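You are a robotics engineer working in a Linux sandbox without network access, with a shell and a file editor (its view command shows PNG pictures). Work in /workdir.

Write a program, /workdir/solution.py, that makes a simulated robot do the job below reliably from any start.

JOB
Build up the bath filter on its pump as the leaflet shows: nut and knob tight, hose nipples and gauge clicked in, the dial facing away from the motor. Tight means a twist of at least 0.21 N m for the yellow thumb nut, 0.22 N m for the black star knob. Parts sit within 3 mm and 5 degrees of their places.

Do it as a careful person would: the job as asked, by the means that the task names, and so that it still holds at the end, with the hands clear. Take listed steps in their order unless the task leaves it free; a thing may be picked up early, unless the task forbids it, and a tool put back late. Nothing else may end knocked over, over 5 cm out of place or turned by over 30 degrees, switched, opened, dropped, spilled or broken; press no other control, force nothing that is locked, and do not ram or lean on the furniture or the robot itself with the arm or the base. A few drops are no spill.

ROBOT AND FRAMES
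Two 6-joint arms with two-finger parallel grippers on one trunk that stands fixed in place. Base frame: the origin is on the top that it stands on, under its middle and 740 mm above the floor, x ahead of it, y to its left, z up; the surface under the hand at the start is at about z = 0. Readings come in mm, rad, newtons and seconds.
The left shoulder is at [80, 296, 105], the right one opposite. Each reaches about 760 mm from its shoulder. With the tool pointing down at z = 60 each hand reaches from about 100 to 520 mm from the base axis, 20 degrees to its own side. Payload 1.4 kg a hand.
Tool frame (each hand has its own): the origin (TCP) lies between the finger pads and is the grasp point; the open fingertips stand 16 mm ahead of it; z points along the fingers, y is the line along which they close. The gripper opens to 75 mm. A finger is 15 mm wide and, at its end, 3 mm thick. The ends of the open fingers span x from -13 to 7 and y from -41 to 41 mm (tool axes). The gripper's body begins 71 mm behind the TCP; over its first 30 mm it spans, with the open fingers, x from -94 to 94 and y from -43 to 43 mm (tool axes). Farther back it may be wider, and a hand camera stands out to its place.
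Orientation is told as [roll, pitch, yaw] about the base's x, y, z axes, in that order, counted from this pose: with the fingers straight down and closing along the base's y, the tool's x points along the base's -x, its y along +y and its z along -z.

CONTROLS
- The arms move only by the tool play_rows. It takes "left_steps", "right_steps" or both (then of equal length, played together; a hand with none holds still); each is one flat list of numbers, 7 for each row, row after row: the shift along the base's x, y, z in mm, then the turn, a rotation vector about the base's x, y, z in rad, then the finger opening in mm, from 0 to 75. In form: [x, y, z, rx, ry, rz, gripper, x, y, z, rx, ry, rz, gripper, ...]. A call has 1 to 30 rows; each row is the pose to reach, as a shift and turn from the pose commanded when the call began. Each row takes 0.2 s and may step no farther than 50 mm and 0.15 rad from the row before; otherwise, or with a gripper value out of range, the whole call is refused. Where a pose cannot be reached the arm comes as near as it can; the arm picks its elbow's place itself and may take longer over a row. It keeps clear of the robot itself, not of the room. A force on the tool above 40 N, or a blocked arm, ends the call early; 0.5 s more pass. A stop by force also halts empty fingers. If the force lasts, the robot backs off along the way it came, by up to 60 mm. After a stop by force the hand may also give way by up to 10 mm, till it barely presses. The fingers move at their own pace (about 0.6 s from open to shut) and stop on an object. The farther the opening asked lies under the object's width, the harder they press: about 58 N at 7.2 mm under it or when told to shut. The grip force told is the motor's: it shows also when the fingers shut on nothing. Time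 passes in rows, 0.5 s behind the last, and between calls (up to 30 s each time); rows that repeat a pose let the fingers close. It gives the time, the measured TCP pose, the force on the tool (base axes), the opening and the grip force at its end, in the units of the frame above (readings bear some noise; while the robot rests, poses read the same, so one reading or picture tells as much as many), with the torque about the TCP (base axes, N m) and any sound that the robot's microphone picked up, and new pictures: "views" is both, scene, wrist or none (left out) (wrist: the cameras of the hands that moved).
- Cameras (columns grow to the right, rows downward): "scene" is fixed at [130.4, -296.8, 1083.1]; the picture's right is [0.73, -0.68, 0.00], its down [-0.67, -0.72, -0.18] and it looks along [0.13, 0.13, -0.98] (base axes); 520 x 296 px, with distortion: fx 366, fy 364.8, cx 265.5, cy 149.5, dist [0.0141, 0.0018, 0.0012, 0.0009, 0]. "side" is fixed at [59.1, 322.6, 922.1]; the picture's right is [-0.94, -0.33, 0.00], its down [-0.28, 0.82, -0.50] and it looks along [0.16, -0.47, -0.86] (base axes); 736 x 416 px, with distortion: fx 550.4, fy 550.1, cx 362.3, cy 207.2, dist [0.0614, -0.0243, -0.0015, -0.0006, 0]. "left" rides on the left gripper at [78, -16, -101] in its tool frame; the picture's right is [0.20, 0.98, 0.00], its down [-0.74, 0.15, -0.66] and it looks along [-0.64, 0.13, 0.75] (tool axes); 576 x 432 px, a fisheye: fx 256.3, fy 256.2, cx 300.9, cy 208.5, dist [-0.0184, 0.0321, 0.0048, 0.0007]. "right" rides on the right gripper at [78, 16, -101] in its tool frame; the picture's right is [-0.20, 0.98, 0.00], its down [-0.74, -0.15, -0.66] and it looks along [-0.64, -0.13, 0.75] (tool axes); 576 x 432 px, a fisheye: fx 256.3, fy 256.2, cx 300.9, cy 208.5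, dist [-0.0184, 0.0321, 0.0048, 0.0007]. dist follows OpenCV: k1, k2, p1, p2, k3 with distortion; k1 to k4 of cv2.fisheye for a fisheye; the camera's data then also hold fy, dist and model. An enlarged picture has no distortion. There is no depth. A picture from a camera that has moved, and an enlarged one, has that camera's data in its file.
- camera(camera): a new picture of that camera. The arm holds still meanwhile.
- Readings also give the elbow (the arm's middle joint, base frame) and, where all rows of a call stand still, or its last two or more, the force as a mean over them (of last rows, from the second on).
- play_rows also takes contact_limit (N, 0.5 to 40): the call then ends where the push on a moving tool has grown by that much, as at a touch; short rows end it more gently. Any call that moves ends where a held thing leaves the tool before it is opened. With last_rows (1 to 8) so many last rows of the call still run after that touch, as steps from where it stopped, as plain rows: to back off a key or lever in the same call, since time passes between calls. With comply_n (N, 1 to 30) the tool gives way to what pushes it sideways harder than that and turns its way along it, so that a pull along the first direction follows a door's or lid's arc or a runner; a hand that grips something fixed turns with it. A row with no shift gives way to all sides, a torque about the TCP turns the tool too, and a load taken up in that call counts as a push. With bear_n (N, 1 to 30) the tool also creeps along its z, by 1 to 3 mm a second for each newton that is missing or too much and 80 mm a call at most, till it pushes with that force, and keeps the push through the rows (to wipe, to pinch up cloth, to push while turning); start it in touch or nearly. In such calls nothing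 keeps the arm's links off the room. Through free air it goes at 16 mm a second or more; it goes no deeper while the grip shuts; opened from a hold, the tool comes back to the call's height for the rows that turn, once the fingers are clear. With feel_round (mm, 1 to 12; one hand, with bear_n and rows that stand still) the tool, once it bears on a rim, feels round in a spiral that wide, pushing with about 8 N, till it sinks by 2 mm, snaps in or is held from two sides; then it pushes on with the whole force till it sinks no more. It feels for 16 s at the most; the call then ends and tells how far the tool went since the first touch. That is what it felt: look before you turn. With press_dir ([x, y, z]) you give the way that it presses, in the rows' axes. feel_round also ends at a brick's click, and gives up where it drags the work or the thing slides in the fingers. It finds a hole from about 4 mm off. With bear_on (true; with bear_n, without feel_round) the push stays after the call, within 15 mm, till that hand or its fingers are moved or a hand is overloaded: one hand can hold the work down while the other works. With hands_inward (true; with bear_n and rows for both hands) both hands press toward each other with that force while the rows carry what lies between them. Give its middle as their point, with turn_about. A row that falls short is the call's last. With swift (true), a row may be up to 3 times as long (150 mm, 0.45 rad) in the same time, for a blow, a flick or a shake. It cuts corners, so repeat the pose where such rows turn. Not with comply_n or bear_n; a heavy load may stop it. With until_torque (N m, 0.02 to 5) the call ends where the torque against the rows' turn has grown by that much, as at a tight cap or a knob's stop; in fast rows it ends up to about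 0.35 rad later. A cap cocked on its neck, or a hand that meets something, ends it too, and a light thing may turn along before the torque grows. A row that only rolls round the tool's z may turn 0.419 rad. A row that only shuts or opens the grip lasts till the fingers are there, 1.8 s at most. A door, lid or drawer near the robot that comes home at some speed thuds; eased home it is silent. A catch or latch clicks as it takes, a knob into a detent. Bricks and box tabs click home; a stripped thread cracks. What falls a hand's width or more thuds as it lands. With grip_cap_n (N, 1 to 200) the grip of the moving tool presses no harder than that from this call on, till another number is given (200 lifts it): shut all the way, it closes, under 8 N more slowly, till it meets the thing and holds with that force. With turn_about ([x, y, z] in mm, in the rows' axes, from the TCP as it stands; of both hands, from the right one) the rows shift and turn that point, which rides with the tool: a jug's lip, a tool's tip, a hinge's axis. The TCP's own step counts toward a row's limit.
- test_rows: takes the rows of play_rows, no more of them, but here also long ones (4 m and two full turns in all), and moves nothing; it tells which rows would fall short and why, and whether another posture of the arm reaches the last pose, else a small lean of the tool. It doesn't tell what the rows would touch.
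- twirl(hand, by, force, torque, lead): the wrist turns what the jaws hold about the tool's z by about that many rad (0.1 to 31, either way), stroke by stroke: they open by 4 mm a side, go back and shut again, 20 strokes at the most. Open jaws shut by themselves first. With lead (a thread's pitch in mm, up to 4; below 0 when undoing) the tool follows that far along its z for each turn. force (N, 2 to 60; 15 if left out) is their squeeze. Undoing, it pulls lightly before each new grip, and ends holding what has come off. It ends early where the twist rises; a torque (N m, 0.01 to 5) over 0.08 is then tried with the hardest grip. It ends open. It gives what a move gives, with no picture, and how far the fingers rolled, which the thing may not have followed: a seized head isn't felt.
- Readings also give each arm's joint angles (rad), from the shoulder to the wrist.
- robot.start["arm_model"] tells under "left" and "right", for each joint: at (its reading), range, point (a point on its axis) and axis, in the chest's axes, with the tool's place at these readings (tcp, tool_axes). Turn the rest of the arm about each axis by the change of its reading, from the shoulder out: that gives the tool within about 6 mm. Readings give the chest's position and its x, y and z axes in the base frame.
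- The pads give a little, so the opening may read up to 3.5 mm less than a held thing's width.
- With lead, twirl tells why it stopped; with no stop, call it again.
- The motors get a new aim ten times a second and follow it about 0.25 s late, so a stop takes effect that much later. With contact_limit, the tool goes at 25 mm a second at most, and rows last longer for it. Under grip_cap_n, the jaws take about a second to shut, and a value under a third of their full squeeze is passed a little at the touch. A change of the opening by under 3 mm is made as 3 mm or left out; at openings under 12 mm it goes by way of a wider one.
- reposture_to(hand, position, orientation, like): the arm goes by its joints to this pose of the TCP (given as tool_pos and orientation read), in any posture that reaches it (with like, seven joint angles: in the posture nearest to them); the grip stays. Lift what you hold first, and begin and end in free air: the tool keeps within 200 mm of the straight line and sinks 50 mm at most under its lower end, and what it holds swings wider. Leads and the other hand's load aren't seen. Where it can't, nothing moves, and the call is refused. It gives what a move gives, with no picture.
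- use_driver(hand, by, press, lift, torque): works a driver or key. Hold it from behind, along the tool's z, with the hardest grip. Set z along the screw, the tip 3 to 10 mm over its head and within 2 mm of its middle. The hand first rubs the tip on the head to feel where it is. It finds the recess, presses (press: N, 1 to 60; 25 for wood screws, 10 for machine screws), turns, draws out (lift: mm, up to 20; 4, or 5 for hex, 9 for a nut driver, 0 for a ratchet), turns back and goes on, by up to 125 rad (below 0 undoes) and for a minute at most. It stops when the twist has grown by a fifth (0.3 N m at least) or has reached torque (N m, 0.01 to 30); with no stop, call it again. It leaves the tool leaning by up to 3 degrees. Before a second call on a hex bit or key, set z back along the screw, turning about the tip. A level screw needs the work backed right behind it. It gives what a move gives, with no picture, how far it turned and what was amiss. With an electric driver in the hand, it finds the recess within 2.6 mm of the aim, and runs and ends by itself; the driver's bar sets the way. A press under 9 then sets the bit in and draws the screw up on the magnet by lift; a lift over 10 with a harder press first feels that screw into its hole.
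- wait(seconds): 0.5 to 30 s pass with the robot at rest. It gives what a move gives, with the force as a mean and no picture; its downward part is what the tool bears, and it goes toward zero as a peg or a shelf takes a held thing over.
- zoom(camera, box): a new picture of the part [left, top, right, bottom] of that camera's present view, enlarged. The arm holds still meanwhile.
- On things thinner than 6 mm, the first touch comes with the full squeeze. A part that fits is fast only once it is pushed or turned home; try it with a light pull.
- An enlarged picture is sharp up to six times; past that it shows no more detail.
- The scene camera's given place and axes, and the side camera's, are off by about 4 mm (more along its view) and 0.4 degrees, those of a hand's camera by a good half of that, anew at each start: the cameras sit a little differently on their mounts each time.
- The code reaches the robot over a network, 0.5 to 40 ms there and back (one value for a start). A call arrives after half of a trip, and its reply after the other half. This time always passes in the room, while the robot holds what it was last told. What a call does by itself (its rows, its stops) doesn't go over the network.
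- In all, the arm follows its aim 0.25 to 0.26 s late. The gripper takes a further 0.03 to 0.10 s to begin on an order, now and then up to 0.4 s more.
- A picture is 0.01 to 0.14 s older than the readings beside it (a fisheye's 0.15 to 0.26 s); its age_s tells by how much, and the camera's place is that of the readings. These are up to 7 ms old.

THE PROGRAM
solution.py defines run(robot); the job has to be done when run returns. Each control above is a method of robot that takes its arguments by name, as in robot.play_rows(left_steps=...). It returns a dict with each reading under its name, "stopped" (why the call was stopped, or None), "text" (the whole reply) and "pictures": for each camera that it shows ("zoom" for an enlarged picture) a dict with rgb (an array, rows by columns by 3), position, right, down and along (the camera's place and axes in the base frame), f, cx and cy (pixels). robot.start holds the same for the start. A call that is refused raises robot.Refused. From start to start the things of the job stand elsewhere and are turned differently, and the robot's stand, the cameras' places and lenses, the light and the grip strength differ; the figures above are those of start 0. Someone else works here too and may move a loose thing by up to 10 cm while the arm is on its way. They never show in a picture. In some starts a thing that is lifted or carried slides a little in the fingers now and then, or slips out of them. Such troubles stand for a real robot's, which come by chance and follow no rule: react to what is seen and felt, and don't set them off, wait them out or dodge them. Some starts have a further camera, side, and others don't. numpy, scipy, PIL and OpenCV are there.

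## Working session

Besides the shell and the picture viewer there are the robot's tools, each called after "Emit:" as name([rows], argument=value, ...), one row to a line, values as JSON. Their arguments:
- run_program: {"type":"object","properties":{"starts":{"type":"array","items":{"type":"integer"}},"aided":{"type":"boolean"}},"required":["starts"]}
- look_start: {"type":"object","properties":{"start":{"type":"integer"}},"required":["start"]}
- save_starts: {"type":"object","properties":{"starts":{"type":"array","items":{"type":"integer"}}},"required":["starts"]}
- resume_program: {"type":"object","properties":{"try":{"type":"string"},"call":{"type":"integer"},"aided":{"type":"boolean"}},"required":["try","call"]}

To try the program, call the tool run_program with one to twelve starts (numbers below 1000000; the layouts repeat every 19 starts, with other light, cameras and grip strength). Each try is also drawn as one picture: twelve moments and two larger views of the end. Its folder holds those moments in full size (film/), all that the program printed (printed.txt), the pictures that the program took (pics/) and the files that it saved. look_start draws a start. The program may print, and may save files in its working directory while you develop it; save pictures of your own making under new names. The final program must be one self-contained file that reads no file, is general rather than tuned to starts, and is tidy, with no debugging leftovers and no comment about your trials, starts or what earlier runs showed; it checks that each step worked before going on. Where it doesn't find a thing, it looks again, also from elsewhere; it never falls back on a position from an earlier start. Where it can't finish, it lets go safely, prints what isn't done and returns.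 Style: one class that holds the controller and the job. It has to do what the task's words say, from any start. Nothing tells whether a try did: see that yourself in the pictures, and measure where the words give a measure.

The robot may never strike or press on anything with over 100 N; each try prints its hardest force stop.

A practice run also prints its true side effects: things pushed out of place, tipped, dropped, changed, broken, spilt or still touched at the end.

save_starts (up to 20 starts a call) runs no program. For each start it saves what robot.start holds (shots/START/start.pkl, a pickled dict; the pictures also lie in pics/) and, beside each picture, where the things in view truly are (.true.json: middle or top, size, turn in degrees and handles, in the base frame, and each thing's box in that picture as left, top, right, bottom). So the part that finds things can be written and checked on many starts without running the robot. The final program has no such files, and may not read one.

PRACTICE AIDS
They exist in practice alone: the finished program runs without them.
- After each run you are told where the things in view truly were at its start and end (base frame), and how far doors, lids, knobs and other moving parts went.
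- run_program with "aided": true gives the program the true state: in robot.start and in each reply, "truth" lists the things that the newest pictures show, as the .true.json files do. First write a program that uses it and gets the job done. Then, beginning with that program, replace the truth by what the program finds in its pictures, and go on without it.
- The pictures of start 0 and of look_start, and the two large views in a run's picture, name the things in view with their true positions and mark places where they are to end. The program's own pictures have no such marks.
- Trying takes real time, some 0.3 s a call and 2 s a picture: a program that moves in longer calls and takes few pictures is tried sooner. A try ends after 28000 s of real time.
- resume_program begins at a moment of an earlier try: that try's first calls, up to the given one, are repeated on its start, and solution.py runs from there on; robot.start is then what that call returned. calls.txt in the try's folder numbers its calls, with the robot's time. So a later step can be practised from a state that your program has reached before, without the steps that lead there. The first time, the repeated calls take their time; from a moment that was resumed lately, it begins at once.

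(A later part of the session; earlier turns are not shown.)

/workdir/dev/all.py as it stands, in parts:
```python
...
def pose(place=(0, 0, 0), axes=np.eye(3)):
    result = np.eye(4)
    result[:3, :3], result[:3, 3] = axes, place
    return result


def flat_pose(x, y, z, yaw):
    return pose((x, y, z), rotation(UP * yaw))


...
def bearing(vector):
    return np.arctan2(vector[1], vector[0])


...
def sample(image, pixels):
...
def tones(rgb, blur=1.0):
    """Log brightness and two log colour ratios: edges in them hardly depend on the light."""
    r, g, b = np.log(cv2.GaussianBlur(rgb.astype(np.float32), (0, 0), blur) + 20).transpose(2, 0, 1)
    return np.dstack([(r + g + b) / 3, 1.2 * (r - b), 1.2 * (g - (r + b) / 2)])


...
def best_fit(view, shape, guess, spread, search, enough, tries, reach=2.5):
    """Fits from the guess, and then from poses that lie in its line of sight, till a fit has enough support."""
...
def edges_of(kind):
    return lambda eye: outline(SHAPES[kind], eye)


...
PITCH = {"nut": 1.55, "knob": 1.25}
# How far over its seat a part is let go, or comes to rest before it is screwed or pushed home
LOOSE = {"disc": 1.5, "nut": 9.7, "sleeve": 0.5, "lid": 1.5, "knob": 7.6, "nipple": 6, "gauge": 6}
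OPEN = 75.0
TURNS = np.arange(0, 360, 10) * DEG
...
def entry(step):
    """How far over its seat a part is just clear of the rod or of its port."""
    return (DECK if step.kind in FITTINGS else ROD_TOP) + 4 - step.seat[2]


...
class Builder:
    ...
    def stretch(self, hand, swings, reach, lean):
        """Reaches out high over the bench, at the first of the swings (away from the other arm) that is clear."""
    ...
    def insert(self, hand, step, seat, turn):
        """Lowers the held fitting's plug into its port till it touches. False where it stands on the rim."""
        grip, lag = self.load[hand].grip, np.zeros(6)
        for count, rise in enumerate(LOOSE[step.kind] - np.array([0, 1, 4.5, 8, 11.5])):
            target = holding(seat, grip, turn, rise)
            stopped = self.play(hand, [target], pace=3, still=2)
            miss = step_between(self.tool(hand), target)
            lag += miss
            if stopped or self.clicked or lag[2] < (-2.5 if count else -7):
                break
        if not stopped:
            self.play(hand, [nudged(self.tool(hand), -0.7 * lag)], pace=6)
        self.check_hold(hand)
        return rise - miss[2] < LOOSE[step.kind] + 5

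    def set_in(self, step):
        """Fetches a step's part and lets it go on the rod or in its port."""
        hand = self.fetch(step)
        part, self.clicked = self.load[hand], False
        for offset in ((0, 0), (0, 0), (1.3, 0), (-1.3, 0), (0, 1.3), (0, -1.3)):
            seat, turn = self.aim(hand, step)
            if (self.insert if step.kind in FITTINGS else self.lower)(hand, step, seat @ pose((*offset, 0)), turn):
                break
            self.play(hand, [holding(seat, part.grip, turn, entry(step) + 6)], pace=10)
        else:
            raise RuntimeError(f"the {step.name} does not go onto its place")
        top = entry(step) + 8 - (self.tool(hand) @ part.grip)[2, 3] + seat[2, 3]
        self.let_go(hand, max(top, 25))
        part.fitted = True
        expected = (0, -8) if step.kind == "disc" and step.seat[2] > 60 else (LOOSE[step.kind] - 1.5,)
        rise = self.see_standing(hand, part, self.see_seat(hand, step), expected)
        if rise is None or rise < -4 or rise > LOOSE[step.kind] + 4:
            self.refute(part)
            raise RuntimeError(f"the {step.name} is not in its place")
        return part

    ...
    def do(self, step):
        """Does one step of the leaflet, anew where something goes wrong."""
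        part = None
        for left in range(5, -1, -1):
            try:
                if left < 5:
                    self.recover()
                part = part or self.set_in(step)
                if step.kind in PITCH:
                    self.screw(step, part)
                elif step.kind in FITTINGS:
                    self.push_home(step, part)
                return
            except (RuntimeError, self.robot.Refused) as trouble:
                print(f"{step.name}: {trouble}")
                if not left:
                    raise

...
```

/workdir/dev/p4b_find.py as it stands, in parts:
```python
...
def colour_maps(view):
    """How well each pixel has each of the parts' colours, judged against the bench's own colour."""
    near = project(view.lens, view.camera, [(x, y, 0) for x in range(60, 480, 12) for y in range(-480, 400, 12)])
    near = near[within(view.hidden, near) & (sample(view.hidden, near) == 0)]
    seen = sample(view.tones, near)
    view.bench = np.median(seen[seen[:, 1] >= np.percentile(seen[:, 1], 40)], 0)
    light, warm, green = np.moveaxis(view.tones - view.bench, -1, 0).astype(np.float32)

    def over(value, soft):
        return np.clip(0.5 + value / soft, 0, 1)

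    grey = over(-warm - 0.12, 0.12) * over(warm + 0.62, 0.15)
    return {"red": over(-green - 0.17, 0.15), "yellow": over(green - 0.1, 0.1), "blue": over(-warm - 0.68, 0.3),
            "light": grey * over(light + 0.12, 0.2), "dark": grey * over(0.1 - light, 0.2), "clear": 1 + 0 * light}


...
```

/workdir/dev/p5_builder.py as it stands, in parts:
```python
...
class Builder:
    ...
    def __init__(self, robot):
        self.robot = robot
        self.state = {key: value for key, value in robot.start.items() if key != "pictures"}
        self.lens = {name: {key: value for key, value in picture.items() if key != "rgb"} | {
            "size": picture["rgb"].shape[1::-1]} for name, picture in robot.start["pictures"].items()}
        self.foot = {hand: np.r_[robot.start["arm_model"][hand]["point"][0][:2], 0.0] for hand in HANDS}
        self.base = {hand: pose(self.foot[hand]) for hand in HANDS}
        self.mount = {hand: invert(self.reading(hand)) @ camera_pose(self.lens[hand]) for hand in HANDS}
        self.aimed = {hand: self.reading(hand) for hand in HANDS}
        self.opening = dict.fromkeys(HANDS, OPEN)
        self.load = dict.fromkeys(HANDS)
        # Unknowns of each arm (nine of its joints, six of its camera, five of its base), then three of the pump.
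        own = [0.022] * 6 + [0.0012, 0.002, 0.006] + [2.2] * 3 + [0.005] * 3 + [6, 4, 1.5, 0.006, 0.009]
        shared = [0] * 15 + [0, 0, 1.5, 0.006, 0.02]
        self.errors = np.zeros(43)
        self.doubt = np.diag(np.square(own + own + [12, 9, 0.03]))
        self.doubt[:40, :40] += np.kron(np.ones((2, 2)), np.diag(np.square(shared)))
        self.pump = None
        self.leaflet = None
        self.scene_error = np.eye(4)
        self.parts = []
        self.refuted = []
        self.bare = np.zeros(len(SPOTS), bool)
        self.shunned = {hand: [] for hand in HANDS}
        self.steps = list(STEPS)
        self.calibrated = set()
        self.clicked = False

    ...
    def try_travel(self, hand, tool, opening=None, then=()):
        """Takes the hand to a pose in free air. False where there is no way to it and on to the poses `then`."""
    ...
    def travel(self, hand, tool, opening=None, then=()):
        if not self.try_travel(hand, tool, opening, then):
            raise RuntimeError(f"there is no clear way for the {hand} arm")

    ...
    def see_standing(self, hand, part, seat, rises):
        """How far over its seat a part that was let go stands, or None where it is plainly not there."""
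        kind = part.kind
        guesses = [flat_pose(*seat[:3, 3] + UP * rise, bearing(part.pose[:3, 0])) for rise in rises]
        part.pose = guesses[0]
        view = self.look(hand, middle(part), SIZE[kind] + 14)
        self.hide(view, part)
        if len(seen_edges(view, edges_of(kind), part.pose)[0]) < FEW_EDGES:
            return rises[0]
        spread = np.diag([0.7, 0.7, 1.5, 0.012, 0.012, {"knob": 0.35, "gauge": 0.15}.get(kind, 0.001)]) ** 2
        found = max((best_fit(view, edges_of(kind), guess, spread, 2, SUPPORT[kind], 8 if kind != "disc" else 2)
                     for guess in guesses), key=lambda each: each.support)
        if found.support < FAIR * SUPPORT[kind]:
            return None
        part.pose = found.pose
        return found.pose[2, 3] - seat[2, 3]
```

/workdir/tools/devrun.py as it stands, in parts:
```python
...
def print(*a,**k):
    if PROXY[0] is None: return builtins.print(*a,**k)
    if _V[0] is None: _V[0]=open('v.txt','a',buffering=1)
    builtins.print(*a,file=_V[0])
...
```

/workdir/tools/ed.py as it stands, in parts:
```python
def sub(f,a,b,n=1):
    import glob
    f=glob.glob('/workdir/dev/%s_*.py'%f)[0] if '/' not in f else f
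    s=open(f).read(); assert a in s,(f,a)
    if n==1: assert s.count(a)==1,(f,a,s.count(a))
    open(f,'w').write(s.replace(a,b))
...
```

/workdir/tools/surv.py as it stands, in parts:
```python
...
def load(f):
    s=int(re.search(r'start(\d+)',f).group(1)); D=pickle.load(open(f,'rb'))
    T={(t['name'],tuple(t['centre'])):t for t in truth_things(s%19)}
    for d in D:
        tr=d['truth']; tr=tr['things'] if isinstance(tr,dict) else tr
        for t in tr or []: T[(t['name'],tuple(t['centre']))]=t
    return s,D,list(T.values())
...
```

```bash
cd /workdir && cat tools/ed.py && python - <<'E'
import sys; sys.path.insert(0,'tools')
from ed import *
sub('p5','''        kind = part.kind
        guesses = [flat_pose(*seat[:3, 3] + UP * rise, bearing(part.pose[:3, 0])) for rise in rises]''',
'''        kind = part.kind
        if kind in FITTINGS:
            rises = (*rises, *(rise for rise in (0.5, 4, 7.5) if abs(rise - rises[0]) > 1.5))
        guesses = [flat_pose(*seat[:3, 3] + UP * rise, bearing(part.pose[:3, 0])) for rise in rises]''')
sub('p5','''        found = max((best_fit(view, edges_of(kind), guess, spread, 2, SUPPORT[kind], 8 if kind != "disc" else 2)
                     for guess in guesses), key=lambda each: each.support)
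''','''        fits = [best_fit(view, edges_of(kind), guess, spread, 2, SUPPORT[kind], 2 if kind == "disc" else 8)
                for guess in guesses]
        found = max(fits, key=lambda each: each.support + 0.04 * (each is fits[0]))
''')
sub('p8','''        expected = (0, -8) if step.kind == "disc" and step.seat[2] > 60 else (LOOSE[step.kind] - 1.5,)
''','''        expected = (0, -8) if step.kind == "disc" and step.seat[2] > 60 else (STANDING.get(step.kind, 0),)
''')
sub('p4','''# How far over its seat a part is let go, or comes to rest before it is screwed or pushed home
LOOSE = {"disc": 1.5, "nut": 9.7, "sleeve": 0.5, "lid": 1.5, "knob": 7.6, "nipple": 6, "gauge": 6}
''','''# How far over its seat a part is let go, and how far over it some stand before they are screwed or pushed home
LOOSE = {"disc": 1.5, "nut": 9.7, "sleeve": 0.5, "lid": 1.5, "knob": 7.6, "nipple": 6, "gauge": 6}
STANDING = {"nut": 8.2, "knob": 6.1, "nipple": 1.5, "gauge": 1.5}
''')
sub('p4','''    return (DECK if step.kind in FITTINGS else ROD_TOP) + 4 - step.seat[2]''','''    return (DECK + 6.5 if step.kind in FITTINGS else ROD_TOP + 4) - step.seat[2]''')
sub('p8','''        return rise - miss[2] < LOOSE[step.kind] + 5''','''        return rise - miss[2] < LOOSE[step.kind] + 3.5''')
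sub('p5','''        if not self.try_travel(hand, tool, opening, then):
            raise RuntimeError(f"there is no clear way for the {hand} arm")''','''        """Takes the hand to a pose in free air, if need be with the other arm swung aside."""
        if self.try_travel(hand, tool, opening, then):
            return
        other = HANDS[hand == "left"]
        aside = self.load[other] is None and self.stretch(other, (1.1, 0.8, 1.5, 0.5), 250, 30)
        if not (aside and self.try_travel(hand, tool, opening, then)):
            raise RuntimeError(f"there is no clear way for the {hand} arm")''')
sub('p4b','''    seen = sample(view.tones, near)
''','''    seen = sample(view.tones, near) if len(near) > 100 else view.tones[view.hidden == 0]
''')
sub('p9','''            except (RuntimeError, self.robot.Refused) as trouble:
                print(f"{step.name}: {trouble}")''','''            except self.troubles as trouble:
                print(f"{step.name}: {trouble}")''')
sub('p9','''        except (RuntimeError, self.robot.Refused) as trouble:
            print(f"Not done''','''        except self.troubles as trouble:
            print(f"Not done''')
sub('p9','''            except (RuntimeError, self.robot.Refused) as trouble:
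                print(f"The {hand}''','''            except self.troubles as trouble:
                print(f"The {hand}''')
sub('p5','''        self.robot = robot
''','''        self.robot = robot
        self.troubles = (RuntimeError, ValueError, IndexError, cv2.error, robot.Refused)
''')
E
cat tools/mock.py; grep -n "" runs/027_start23/v.txt | sed -n '/blue nipple/,$p' | cut -c1-200 | head -70
```

```text
def sub(f,a,b,n=1):
    import glob
    f=glob.glob('/workdir/dev/%s_*.py'%f)[0] if '/' not in f else f
    s=open(f).read(); assert a in s,(f,a)
    if n==1: assert s.count(a)==1,(f,a,s.count(a))
    open(f,'w').write(s.replace(a,b))
def between(f,a,b,new):
    import glob
    f=glob.glob('/workdir/dev/%s_*.py'%f)[0] if '/' not in f else f
    s=open(f).read(); i=s.index(a); j=s.index(b,i) if b else len(s)
    open(f,'w').write(s[:i]+new+s[j:])
"""Offline layouts with true places, arms folded."""
from devrun import *
class R: pass
def setj(b,h,q):
    T=forward(pose(b.foot[h]),np.array(q,float))[0]; b.state[h+'_tool_pos']=T[:3,3]; b.state[h+'_orientation']=Rotation.from_matrix(T[:3,:3]@np.diag([-1.,1,-1])).as_euler('xyz')
def bare(s=0):
    r=R(); r.start=pickle.load(open(f'/workdir/shots/{s%19}/start.pkl','rb')); b=Builder(r)
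    for h in HANDS: setj(b,h,[0,-.9,2.1,1.2,0,0]); b.aimed[h]=b.reading(h)
    return b
def tower(b,upto=10):
    for st in STEPS[:upto]: b.parts.append(SimpleNamespace(kind=st.kind,tint=st.tint,pose=b.pump@pose(st.seat),fitted=True,name=st.name))
10:parts dark gauge 364,-554 1.07 h89 | light disc 190,-62 0.99 | light disc 383,67 0.98 | blue disc 72,69 0.98 | light lid 161,-197 0.97 | blue disc 133,148 0.97 | yellow nut 298,-418 0.96 | dark dis
11:   [84] fit0 see_fingers  step [-3.53  0.47 -2.19] [ 0.08 -0.42 -0.07] sup 0.92 n 124 sur 2.0
12:   [85] fit1 see_pump  step [-11.65  -0.19   3.8 ] [-0.52  0.86 -3.11] sup 0.98 n 254 sur 1.5
13:   [88] fit2 see_pump  step [ 0.38 -1.25  1.77] [-0.7  -0.03 -0.11] sup 0.98 n 240 sur 1.9
14:   [91] fit3 see_pump  step [-1.27 -1.04 -0.01] [ 0.05 -0.04 -0.09] sup 0.99 n 254 sur 1.9
15:   [96] fit4 see_fingers  step [-5.03  1.41  0.6 ] [-0.1   0.05 -0.19] sup 0.95 n 125 sur 2.4
16:   [97] fit5 see_pump  step [-0.56 -2.78  2.76] [-0.69 -1.32  3.11] sup 0.96 n 256 sur 2.0
17:   [100] fit6 see_pump  step [-0.92  1.91 -0.06] [ 0.15 -0.07 -0.18] sup 1.00 n 256 sur 1.5
18:   [103] fit7 see_pump  step [ 1.13 -0.22 -0.02] [-0.02 -0.11 -0.19] sup 0.95 n 256 sur 1.6
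19:== checkpoint 103 t=97.4 gauge
20:PLAN gauge [ 356.81 -553.77] right lean 0 cost 15.5 via [ 430. -540.] (1.3s)
21:  [105] t=104 overlook -> True
22:   [106] fit8 see_loose gauge step [-11.08   0.    -3.83] [-0.86  1.8   0.12] sup 0.71 n 209 sur 2.1
23:   [109] fit9 see_loose gauge step [-0.78 -0.77 -0.32] [-0.21 -0.49 -0.25] sup 0.76 n 212 sur 0.8
24:   [112] fit10 see_loose gauge step [-0.05  0.12  0.15] [-0.02 -0.19  0.09] sup 0.76 n 212 sur 0.3
25:  [116] t=112 pick -> True
26:  [122] t=122 put_down -> None
27:PLAN gauge [ 430. -540.] right lean 30 cost 6.2  (0.4s)
28:  [125] t=130 overlook -> True
29:   [126] fit11 see_loose gauge step [ 3.13 -1.94  1.83] [-0.26 -0.95 -1.37] sup 0.63 n 160 sur 1.9
30:   [129] fit12 see_loose gauge step [-0.39  0.45  1.3 ] [0.08 0.3  0.58] sup 0.88 n 137 sur 2.0
31:   [133] fit13 see_loose gauge step [-0.24 -0.12 -0.06] [ 0.01  0.1  -0.35] sup 0.85 n 130 sur 0.5
32:  [139] t=143 pick -> True
33:   [143] fit14 see_pump  step [-1.72  5.59  4.53] [ 0.86 -0.08 -0.46] sup 0.97 n 196 sur 4.5
34:   [144] fit15 see_load gauge step [-3.68 -1.82  0.72] [ 0.1  -0.19  0.12] sup 0.78 n 78 sur 6.8
35:   [146] fit16 see_pump  step [0.   0.99 0.81] [ 0.05 -0.23  0.09] sup 1.00 n 190 sur 1.9
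36:   [147] fit17 see_load gauge step [-4.19 -2.16  0.67] [ 0.24 -0.23  0.29] sup 0.82 n 77 sur 7.6
37:  [147] t=151 aim -> 1.12
38:   [150] fit18 see_pump  step [ 0.05 -1.21  0.45] [ 0.05 -0.08  0.01] sup 0.95 n 249 sur 1.2
39:   [151] fit19 see_pump  step [ 0.1  -0.5   0.02] [ 0.02 -0.06  0.  ] sup 0.95 n 249 sur 0.7
40:   [152] fit20 witness gauge step [ 2.31 -1.94  1.77] [-1.11 -1.04 -0.76] sup 0.58 n 171 sur 1.3
41:WIT gauge right 30 sight [-0.36 -0.83 -0.43] tip off [-0.67 -2.94  1.77] sd [0.14 0.32 0.17] turn [-1.43  0.52 -0.76] sup 0.58 n 171 | believed vs seat [-0.95 -0.46 19.24] fit vs taken [-1.52  2.15
42:   [155] fit21 see_pump  step [0.18 0.06 0.55] [-0.34 -0.05  0.  ] sup 0.95 n 240 sur 1.5
43:   [156] fit22 see_pump  step [-0.03  0.08  0.07] [-0.12 -0.01 -0.  ] sup 0.94 n 240 sur 0.7
44:   [157] fit23 witness gauge step [ 0.43 -1.    2.25] [-1.63 -0.59 -0.81] sup 0.49 n 147 sur 1.0
45:WIT gauge right 30 sight [-0.86 -0.26 -0.43] tip off [-0.7  -0.84  2.25] sd [0.35 0.1  0.14] turn [-1.27  1.19 -0.81] sup 0.49 n 147 | believed vs seat [-0.95 -0.46 19.24] fit vs taken [-1.53  2.15
46:  [165] t=175 insert -> True
47:   [168] fit24 see_pump  step [ 0.59 -0.42  0.64] [ 0.05 -0.13 -0.14] sup 0.98 n 195 sur 1.5
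48:   [169] fit25 see_standing  step [ 0.08  0.27 -4.68] [ 0.31 -0.    0.06] sup 0.85 n 110 sur 3.2
49:  [169] t=178 see_standing -> -0.18
50:  [169] t=178 plan_turn -> right lean -10 turn 116 cost 6.4
51:   [172] fit26 see_pump  step [0.06 0.43 0.25] [0.19 0.03 0.08] sup 0.95 n 216 sur 1.0
52:   [173] fit27 see_standing  step [-0.07 -0.3   0.6 ] [-0.07 -0.09  1.32] sup 0.50 n 163 sur 0.6
53:  [173] t=185 see_standing -> 0.81
54:  [176] t=190 straddle -> 0.81
55:   [182] fit28 see_pump  step [-1.43 -1.29 -0.82] [-0.17  0.16 -0.01] sup 0.99 n 220 sur 2.4
56:   [183] fit29 see_standing  step [ 0.92  0.05 -1.23] [ 0.04 -0.59 -1.03] sup 0.50 n 163 sur 1.8
57:  [183] t=202 see_standing -> -0.42
58:  [183] t=202 plan_turn -> right lean 10 turn -0 cost 1.9
59:   [186] fit30 see_pump  step [ 1.25  0.71 -0.1 ] [ 0.03 -0.16 -0.01] sup 0.98 n 132 sur 1.8
60:   [187] fit31 see_standing  step [-0.68  0.5   1.27] [-0.16 -0.23 -0.23] sup 0.71 n 166 sur 1.5
61:  [187] t=208 see_standing -> 0.50
62:  [189] t=211 straddle -> 0.50
63:   [193] TEXT heard: snap
64:   [196] fit32 see_pump  step [ 0.71  0.39 -0.09] [-0.01 -0.08 -0.01] sup 0.98 n 133 sur 1.1
65:   [197] fit33 see_standing  step [-0.51 -0.71  2.54] [ 0.61 -0.22  0.02] sup 0.74 n 167 sur 2.3
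66:  [197] t=221 see_standing -> 2.54
67:  [197] t=221 push_home -> None
68:== checkpoint 197 t=221.0 blue nipple
69:pump [ 230.82 -200.51] 0 leaflet True
70:parts light disc 182,-61 0.99 | light disc 377,67 0.98 | blue disc 66,73 0.98 | blue disc 127,151 0.97 | light lid 152,-195 0.97 | red nipple -6,-504 0.97 h79 | yellow nut 286,-416 0.96 | dark disc
71:pump [ 230.82 -200.51] 0 leaflet True
72:parts light disc 182,-61 0.99 | light disc 377,67 0.98 | blue disc 66,73 0.98 | blue disc 127,151 0.97 | red nipple -6,-504 0.97 h79 | yellow nut 286,-416 0.96 | light lid 151,-194 0.95 | dark disc
73:pump [ 230.82 -200.51] 0 leaflet True
74:parts light disc 182,-61 0.99 | light disc 377,67 0.98 | blue disc 66,73 0.98 | blue disc 127,151 0.97 | red nipple -6,-504 0.97 h79 | yellow nut 286,-416 0.96 | dark disc 190,67 0.93 | dark knob 8
75:pump [ 230.82 -200.51] 0 leaflet True
76:parts light disc 182,-61 0.99 | light disc 377,67 0.98 | blue disc 66,73 0.98 | blue disc 127,151 0.98 | red nipple -6,-504 0.96 h79 | yellow nut 286,-416 0.96 | dark disc 190,67 0.93 | dark knob 8
77:PLAN blue nipple [ 167.82 -303.  ] right lean 30 cost 18.0 via [ 460. -540.] (2.0s)
78:  [265] t=288 overlook -> True
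79:   [266] fit34 see_loose nipple step [-3.02 15.24 -2.79] [ 0.21 -0.02 13.49] sup 0.73 n 281 sur 4.2
```

```bash
cd /workdir && sed -i 's/^class R: pass/class R:\n    class Refused(Exception): pass/' tools/mock.py && sed -n '77,200p' runs/027_start23/v.txt | grep -v '^pump\|^parts' | cut -c1-190 | head -60; python - <<'E'
import pickle
L=pickle.load(open('/workdir/runs/027_start23/log.pkl','rb'))
k=0
for n,name,a,r in L['log']:
    if name=='test_rows' and 'would meet' in r['text']:
        k+=1
        if k<4: print(n,r['text'][:500])
print(k)
E
```

```text
PLAN blue nipple [ 167.82 -303.  ] right lean 30 cost 18.0 via [ 460. -540.] (2.0s)
  [265] t=288 overlook -> True
   [266] fit34 see_loose nipple step [-3.02 15.24 -2.79] [ 0.21 -0.02 13.49] sup 0.73 n 281 sur 4.2
  [266] t=288 pick -> False
PLAN blue nipple [ 170.81 -289.97] right lean -20 cost 44.7 via [340. -60.] (1.7s)
  [268] t=293 overlook -> True
   [269] fit35 see_loose nipple step [ 0.9  -0.91 -0.83] [ 0.07 -0.02 -0.15] sup 0.85 n 278 sur 1.1
  [269] t=293 pick -> False
PLAN blue nipple [ 171.64 -290.79] right lean -20 cost 46.5 via [ 370. -120.] (1.7s)
  [271] t=296 overlook -> True
   [272] fit36 see_loose nipple step [-0.01 -0.59 -0.2 ] [ 0.01 -0.   -0.2 ] sup 0.83 n 278 sur 0.3
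   [273] TEXT right hand would fall short: row 12 (row 12: the arm would meet the robot's body; short by 37.0 mm and 0.0 rad; no clear posture reaches the last pose from here; it does with t
   [274] TEXT right hand would fall short: row 11 (row 11: the arm would meet the robot's body; short by 37.0 mm and 0.0 rad; no clear posture reaches the last pose from here; it does with t
   [275] TEXT right hand would fall short: row 12 (row 12: the arm would meet the robot's body; short by 37.0 mm and 0.0 rad; no clear posture reaches the last pose from here; it does with t
   [276] TEXT right hand would fall short: row 11 (row 11: the arm would meet the robot's body; short by 37.0 mm and 0.0 rad; no clear posture reaches the last pose from here; it does with t
   [277] TEXT right hand would fall short: row 11 (row 11: the arm would meet the robot's body; short by 37.0 mm and 0.0 rad; no clear posture reaches the last pose from here; it does with t
   [278] TEXT right hand would fall short: row 11 (row 11: the arm would meet the robot's body; short by 37.0 mm and 0.0 rad; no clear posture reaches the last pose from here; it does with t
  [278] t=296 pick -> False
PLAN blue nipple [ 171.54 -291.34] right lean 0 cost 48.2 via [ 370. -120.] (1.5s)
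  [280] t=301 overlook -> True
   [281] fit37 see_loose nipple step [-0.06  0.06 -0.16] [ 0.01 -0.    0.03] sup 0.81 n 278 sur 0.2
   [282] TEXT right hand would fall short: row 9 (row 9: the arm would meet the robot's body; short by 38.0 mm and 0.0 rad; no clear posture reaches the last pose from here; it does with the
   [283] TEXT right hand would fall short: row 9 (row 9: the arm would meet the robot's body; short by 37.0 mm and 0.0 rad; no clear posture reaches the last pose from here; it does with the
   [284] TEXT right hand would fall short: row 11 (row 11: the arm would meet the robot's body; short by 36.0 mm and 0.0 rad; no clear posture reaches the last pose from here; it does with t
   [285] TEXT right hand would fall short: row 9 (row 9: the arm would meet the robot's body; short by 37.0 mm and 0.0 rad; no clear posture reaches the last pose from here; it does with the
   [286] TEXT right hand would fall short: row 7 (row 7: the arm would meet the robot's body; short by 37.0 mm and 0.0 rad; no clear posture reaches the last pose from here; it does with the
   [287] TEXT right hand would fall short: row 7 (row 7: the arm would meet the robot's body; short by 37.0 mm and 0.0 rad; no clear posture reaches the last pose from here; it does with the
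  [287] t=301 pick -> False
PLAN blue nipple [ 171.49 -291.28] right lean 30 cost 52.7 via [340. -30.] (1.6s)
  [291] t=312 overlook -> True
   [292] fit38 see_loose nipple step [-4.46  2.58 -1.63] [ 0.01 -0.01  0.71] sup 0.63 n 246 sur 2.2
  [292] t=312 pick -> False
!! blue nipple: no hand can take the blue nipple where it lies
  [307] t=319 recover -> None
!! blue nipple: no hand can take the blue nipple where it lies
  [319] t=319 recover -> None
!! blue nipple: no hand can take the blue nipple where it lies
  [331] t=319 recover -> None
!! blue nipple: no hand can take the blue nipple where it lies
  [343] t=319 recover -> None
!! blue nipple: no hand can take the blue nipple where it lies
  [355] t=319 recover -> None
!! blue nipple: no hand can take the blue nipple where it lies
!! Not done: blue nipple, red nipple (no hand can take the blue nipple where it lies)
errors left [-0.58 -0.38  0.56 -0.28 -1.77 -2.55  0.05  0.06 -0.09] [ 2.69 -0.51  1.61] [-0.03  0.42 -0.04] base [-0.37 -1.3   0.22] [ 0.17 -0.73]
errors right [-0.68 -0.11  0.19  0.98 -0.66  2.62  0.05  0.02  0.47] [ 4.77 -0.98 -0.79] [ 0.02 -0.07  0.13] base [ 4.7  -0.62 -1.07] [-0.1 -0.8]
scene_error [-7.05  4.25] pump [ 230.81 -200.45]
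time {'zoom': (207, 231), 'play_rows': (91, 222), 'test_rows': (57, 72)} cpu 157
273 right hand would fall short: row 12 (row 12: the arm would meet the robot's body; short by 37.0 mm and 0.0 rad; no clear posture reaches the last pose from here; it does with the tool turned by [0.035, 0.244, 0.087] rad about the base axes)
274 right hand would fall short: row 11 (row 11: the arm would meet the robot's body; short by 37.0 mm and 0.0 rad; no clear posture reaches the last pose from here; it does with the tool turned by [0.035, 0.244, 0.087] rad about the base axes)
275 right hand would fall short: row 12 (row 12: the arm would meet the robot's body; short by 37.0 mm and 0.0 rad; no clear posture reaches the last pose from here; it does with the tool turned by [0.035, 0.244, 0.087] rad about the base axes)
12
```

```bash
cd /workdir && export OMP_NUM_THREADS=1 OPENBLAS_NUM_THREADS=1 && (timeout 500 python tools/fake.py 10 1 0 1 2 3 4 5 6 > /tmp/f1.txt 2>&1 & timeout 500 python tools/fake.py 10 1 8 9 10 11 12 13 14 16 > /tmp/f2.txt 2>&1; wait); cut -c1-330 /tmp/f1.txt /tmp/f2.txt
```

```text
0 r15*:14 r30:5 (r40/-10 65:18) (r20/30 45:10) (r20/-10 10:3) r0*:12 l40:5 (r11/0 0:1) r15*:11 l32:4 (r11/10 0:0) | t=295 calls 130 cpu 42
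1 r0*:12 r38:4 (r20/30 56:8) r-15*:13 l32:3 (l11/0 0:2) r0*:11 l32:3 (l11/0 0:2) | t=229 calls 112 cpu 27
2 r30:5 (r40/-10 69:15) (r20/30 39:6) r15*:15 r32:4 (r11/10 0:1) r0*:11 l40:4 (r11/10 0:0) | t=236 calls 109 cpu 35
3 l30:9 (l40/-10 69:25) (r20/30 79:10) l0*:11 l32:3 (l11/0 0:2) r38*:12 l40:3 (l11/0 0:1) | t=229 calls 109 cpu 29
4 r0*:16 r30:6 (r40/-10 76:14) (r20/30 40:10) r32:17 (r11/10 0:0) r0*:11 l32:3 (r11/10 0:0) | t=252 calls 112 cpu 41
5 r30:5 (r40/-10 69:15) (r20/30 39:6) r0*:10 r40:3 (r11/10 0:1) r-15*:22 l32:4 (r11/10 0:0) | t=241 calls 111 cpu 28
6 r-15*:16 r30:5 (r40/-10 64:15) (r20/30 40:6) r32:4 (r11/10 0:1) r0*:12 l32:4 (r11/10 0:0) | t=237 calls 109 cpu 31
8 r15*:14 r30:5 (r20/30 56:8) r-15*:11 l32:3 (l11/0 0:2) r30*:12 l32:3 (l11/0 0:2) | t=241 calls 112 cpu 32
9 r30:5 (r40/-10 64:15) (r20/30 40:6) r-15*:13 r32:4 (r11/10 0:1) r0*:11 l32:4 (r11/10 0:0) | t=237 calls 109 cpu 32
10 l0*:15 r30:5 (r20/30 56:8) r30*:12 l32:4 (l11/0 0:2) l32:3 (l11/0 0:2) | t=216 calls 101 cpu 36
11 r30:5 (r40/-10 69:15) (r20/30 39:6) r40:3 (r11/10 0:1) r40:8 (r11/10 0:0) | t=162 calls 81 cpu 18
12 r30:5 (r40/-10 69:15) (r20/30 39:6) r0*:13 l40:3 (r11/10 0:1) r15*:11 l40:4 (r11/10 0:0) | t=253 calls 113 cpu 38
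13 r30:8 (r20/30 56:8) r30*:11 l32:3 (l11/0 0:2) r30*:23 l15*:11 l32:3 (l11/0 0:2) | t=235 calls 112 cpu 40
14 r30:4 (r40/-10 69:15) (r20/30 39:6) r-15*:13 r40:4 (r11/10 0:1) r0*:17 l40:4 (r11/10 0:0) | t=240 calls 110 cpu 38
16 r38:7 (r20/30 52:8) r15*:12 l32:4 (l11/30 0:3) r30*:15 l32:4 (l11/0 0:1) | t=221 calls 104 cpu 25
```

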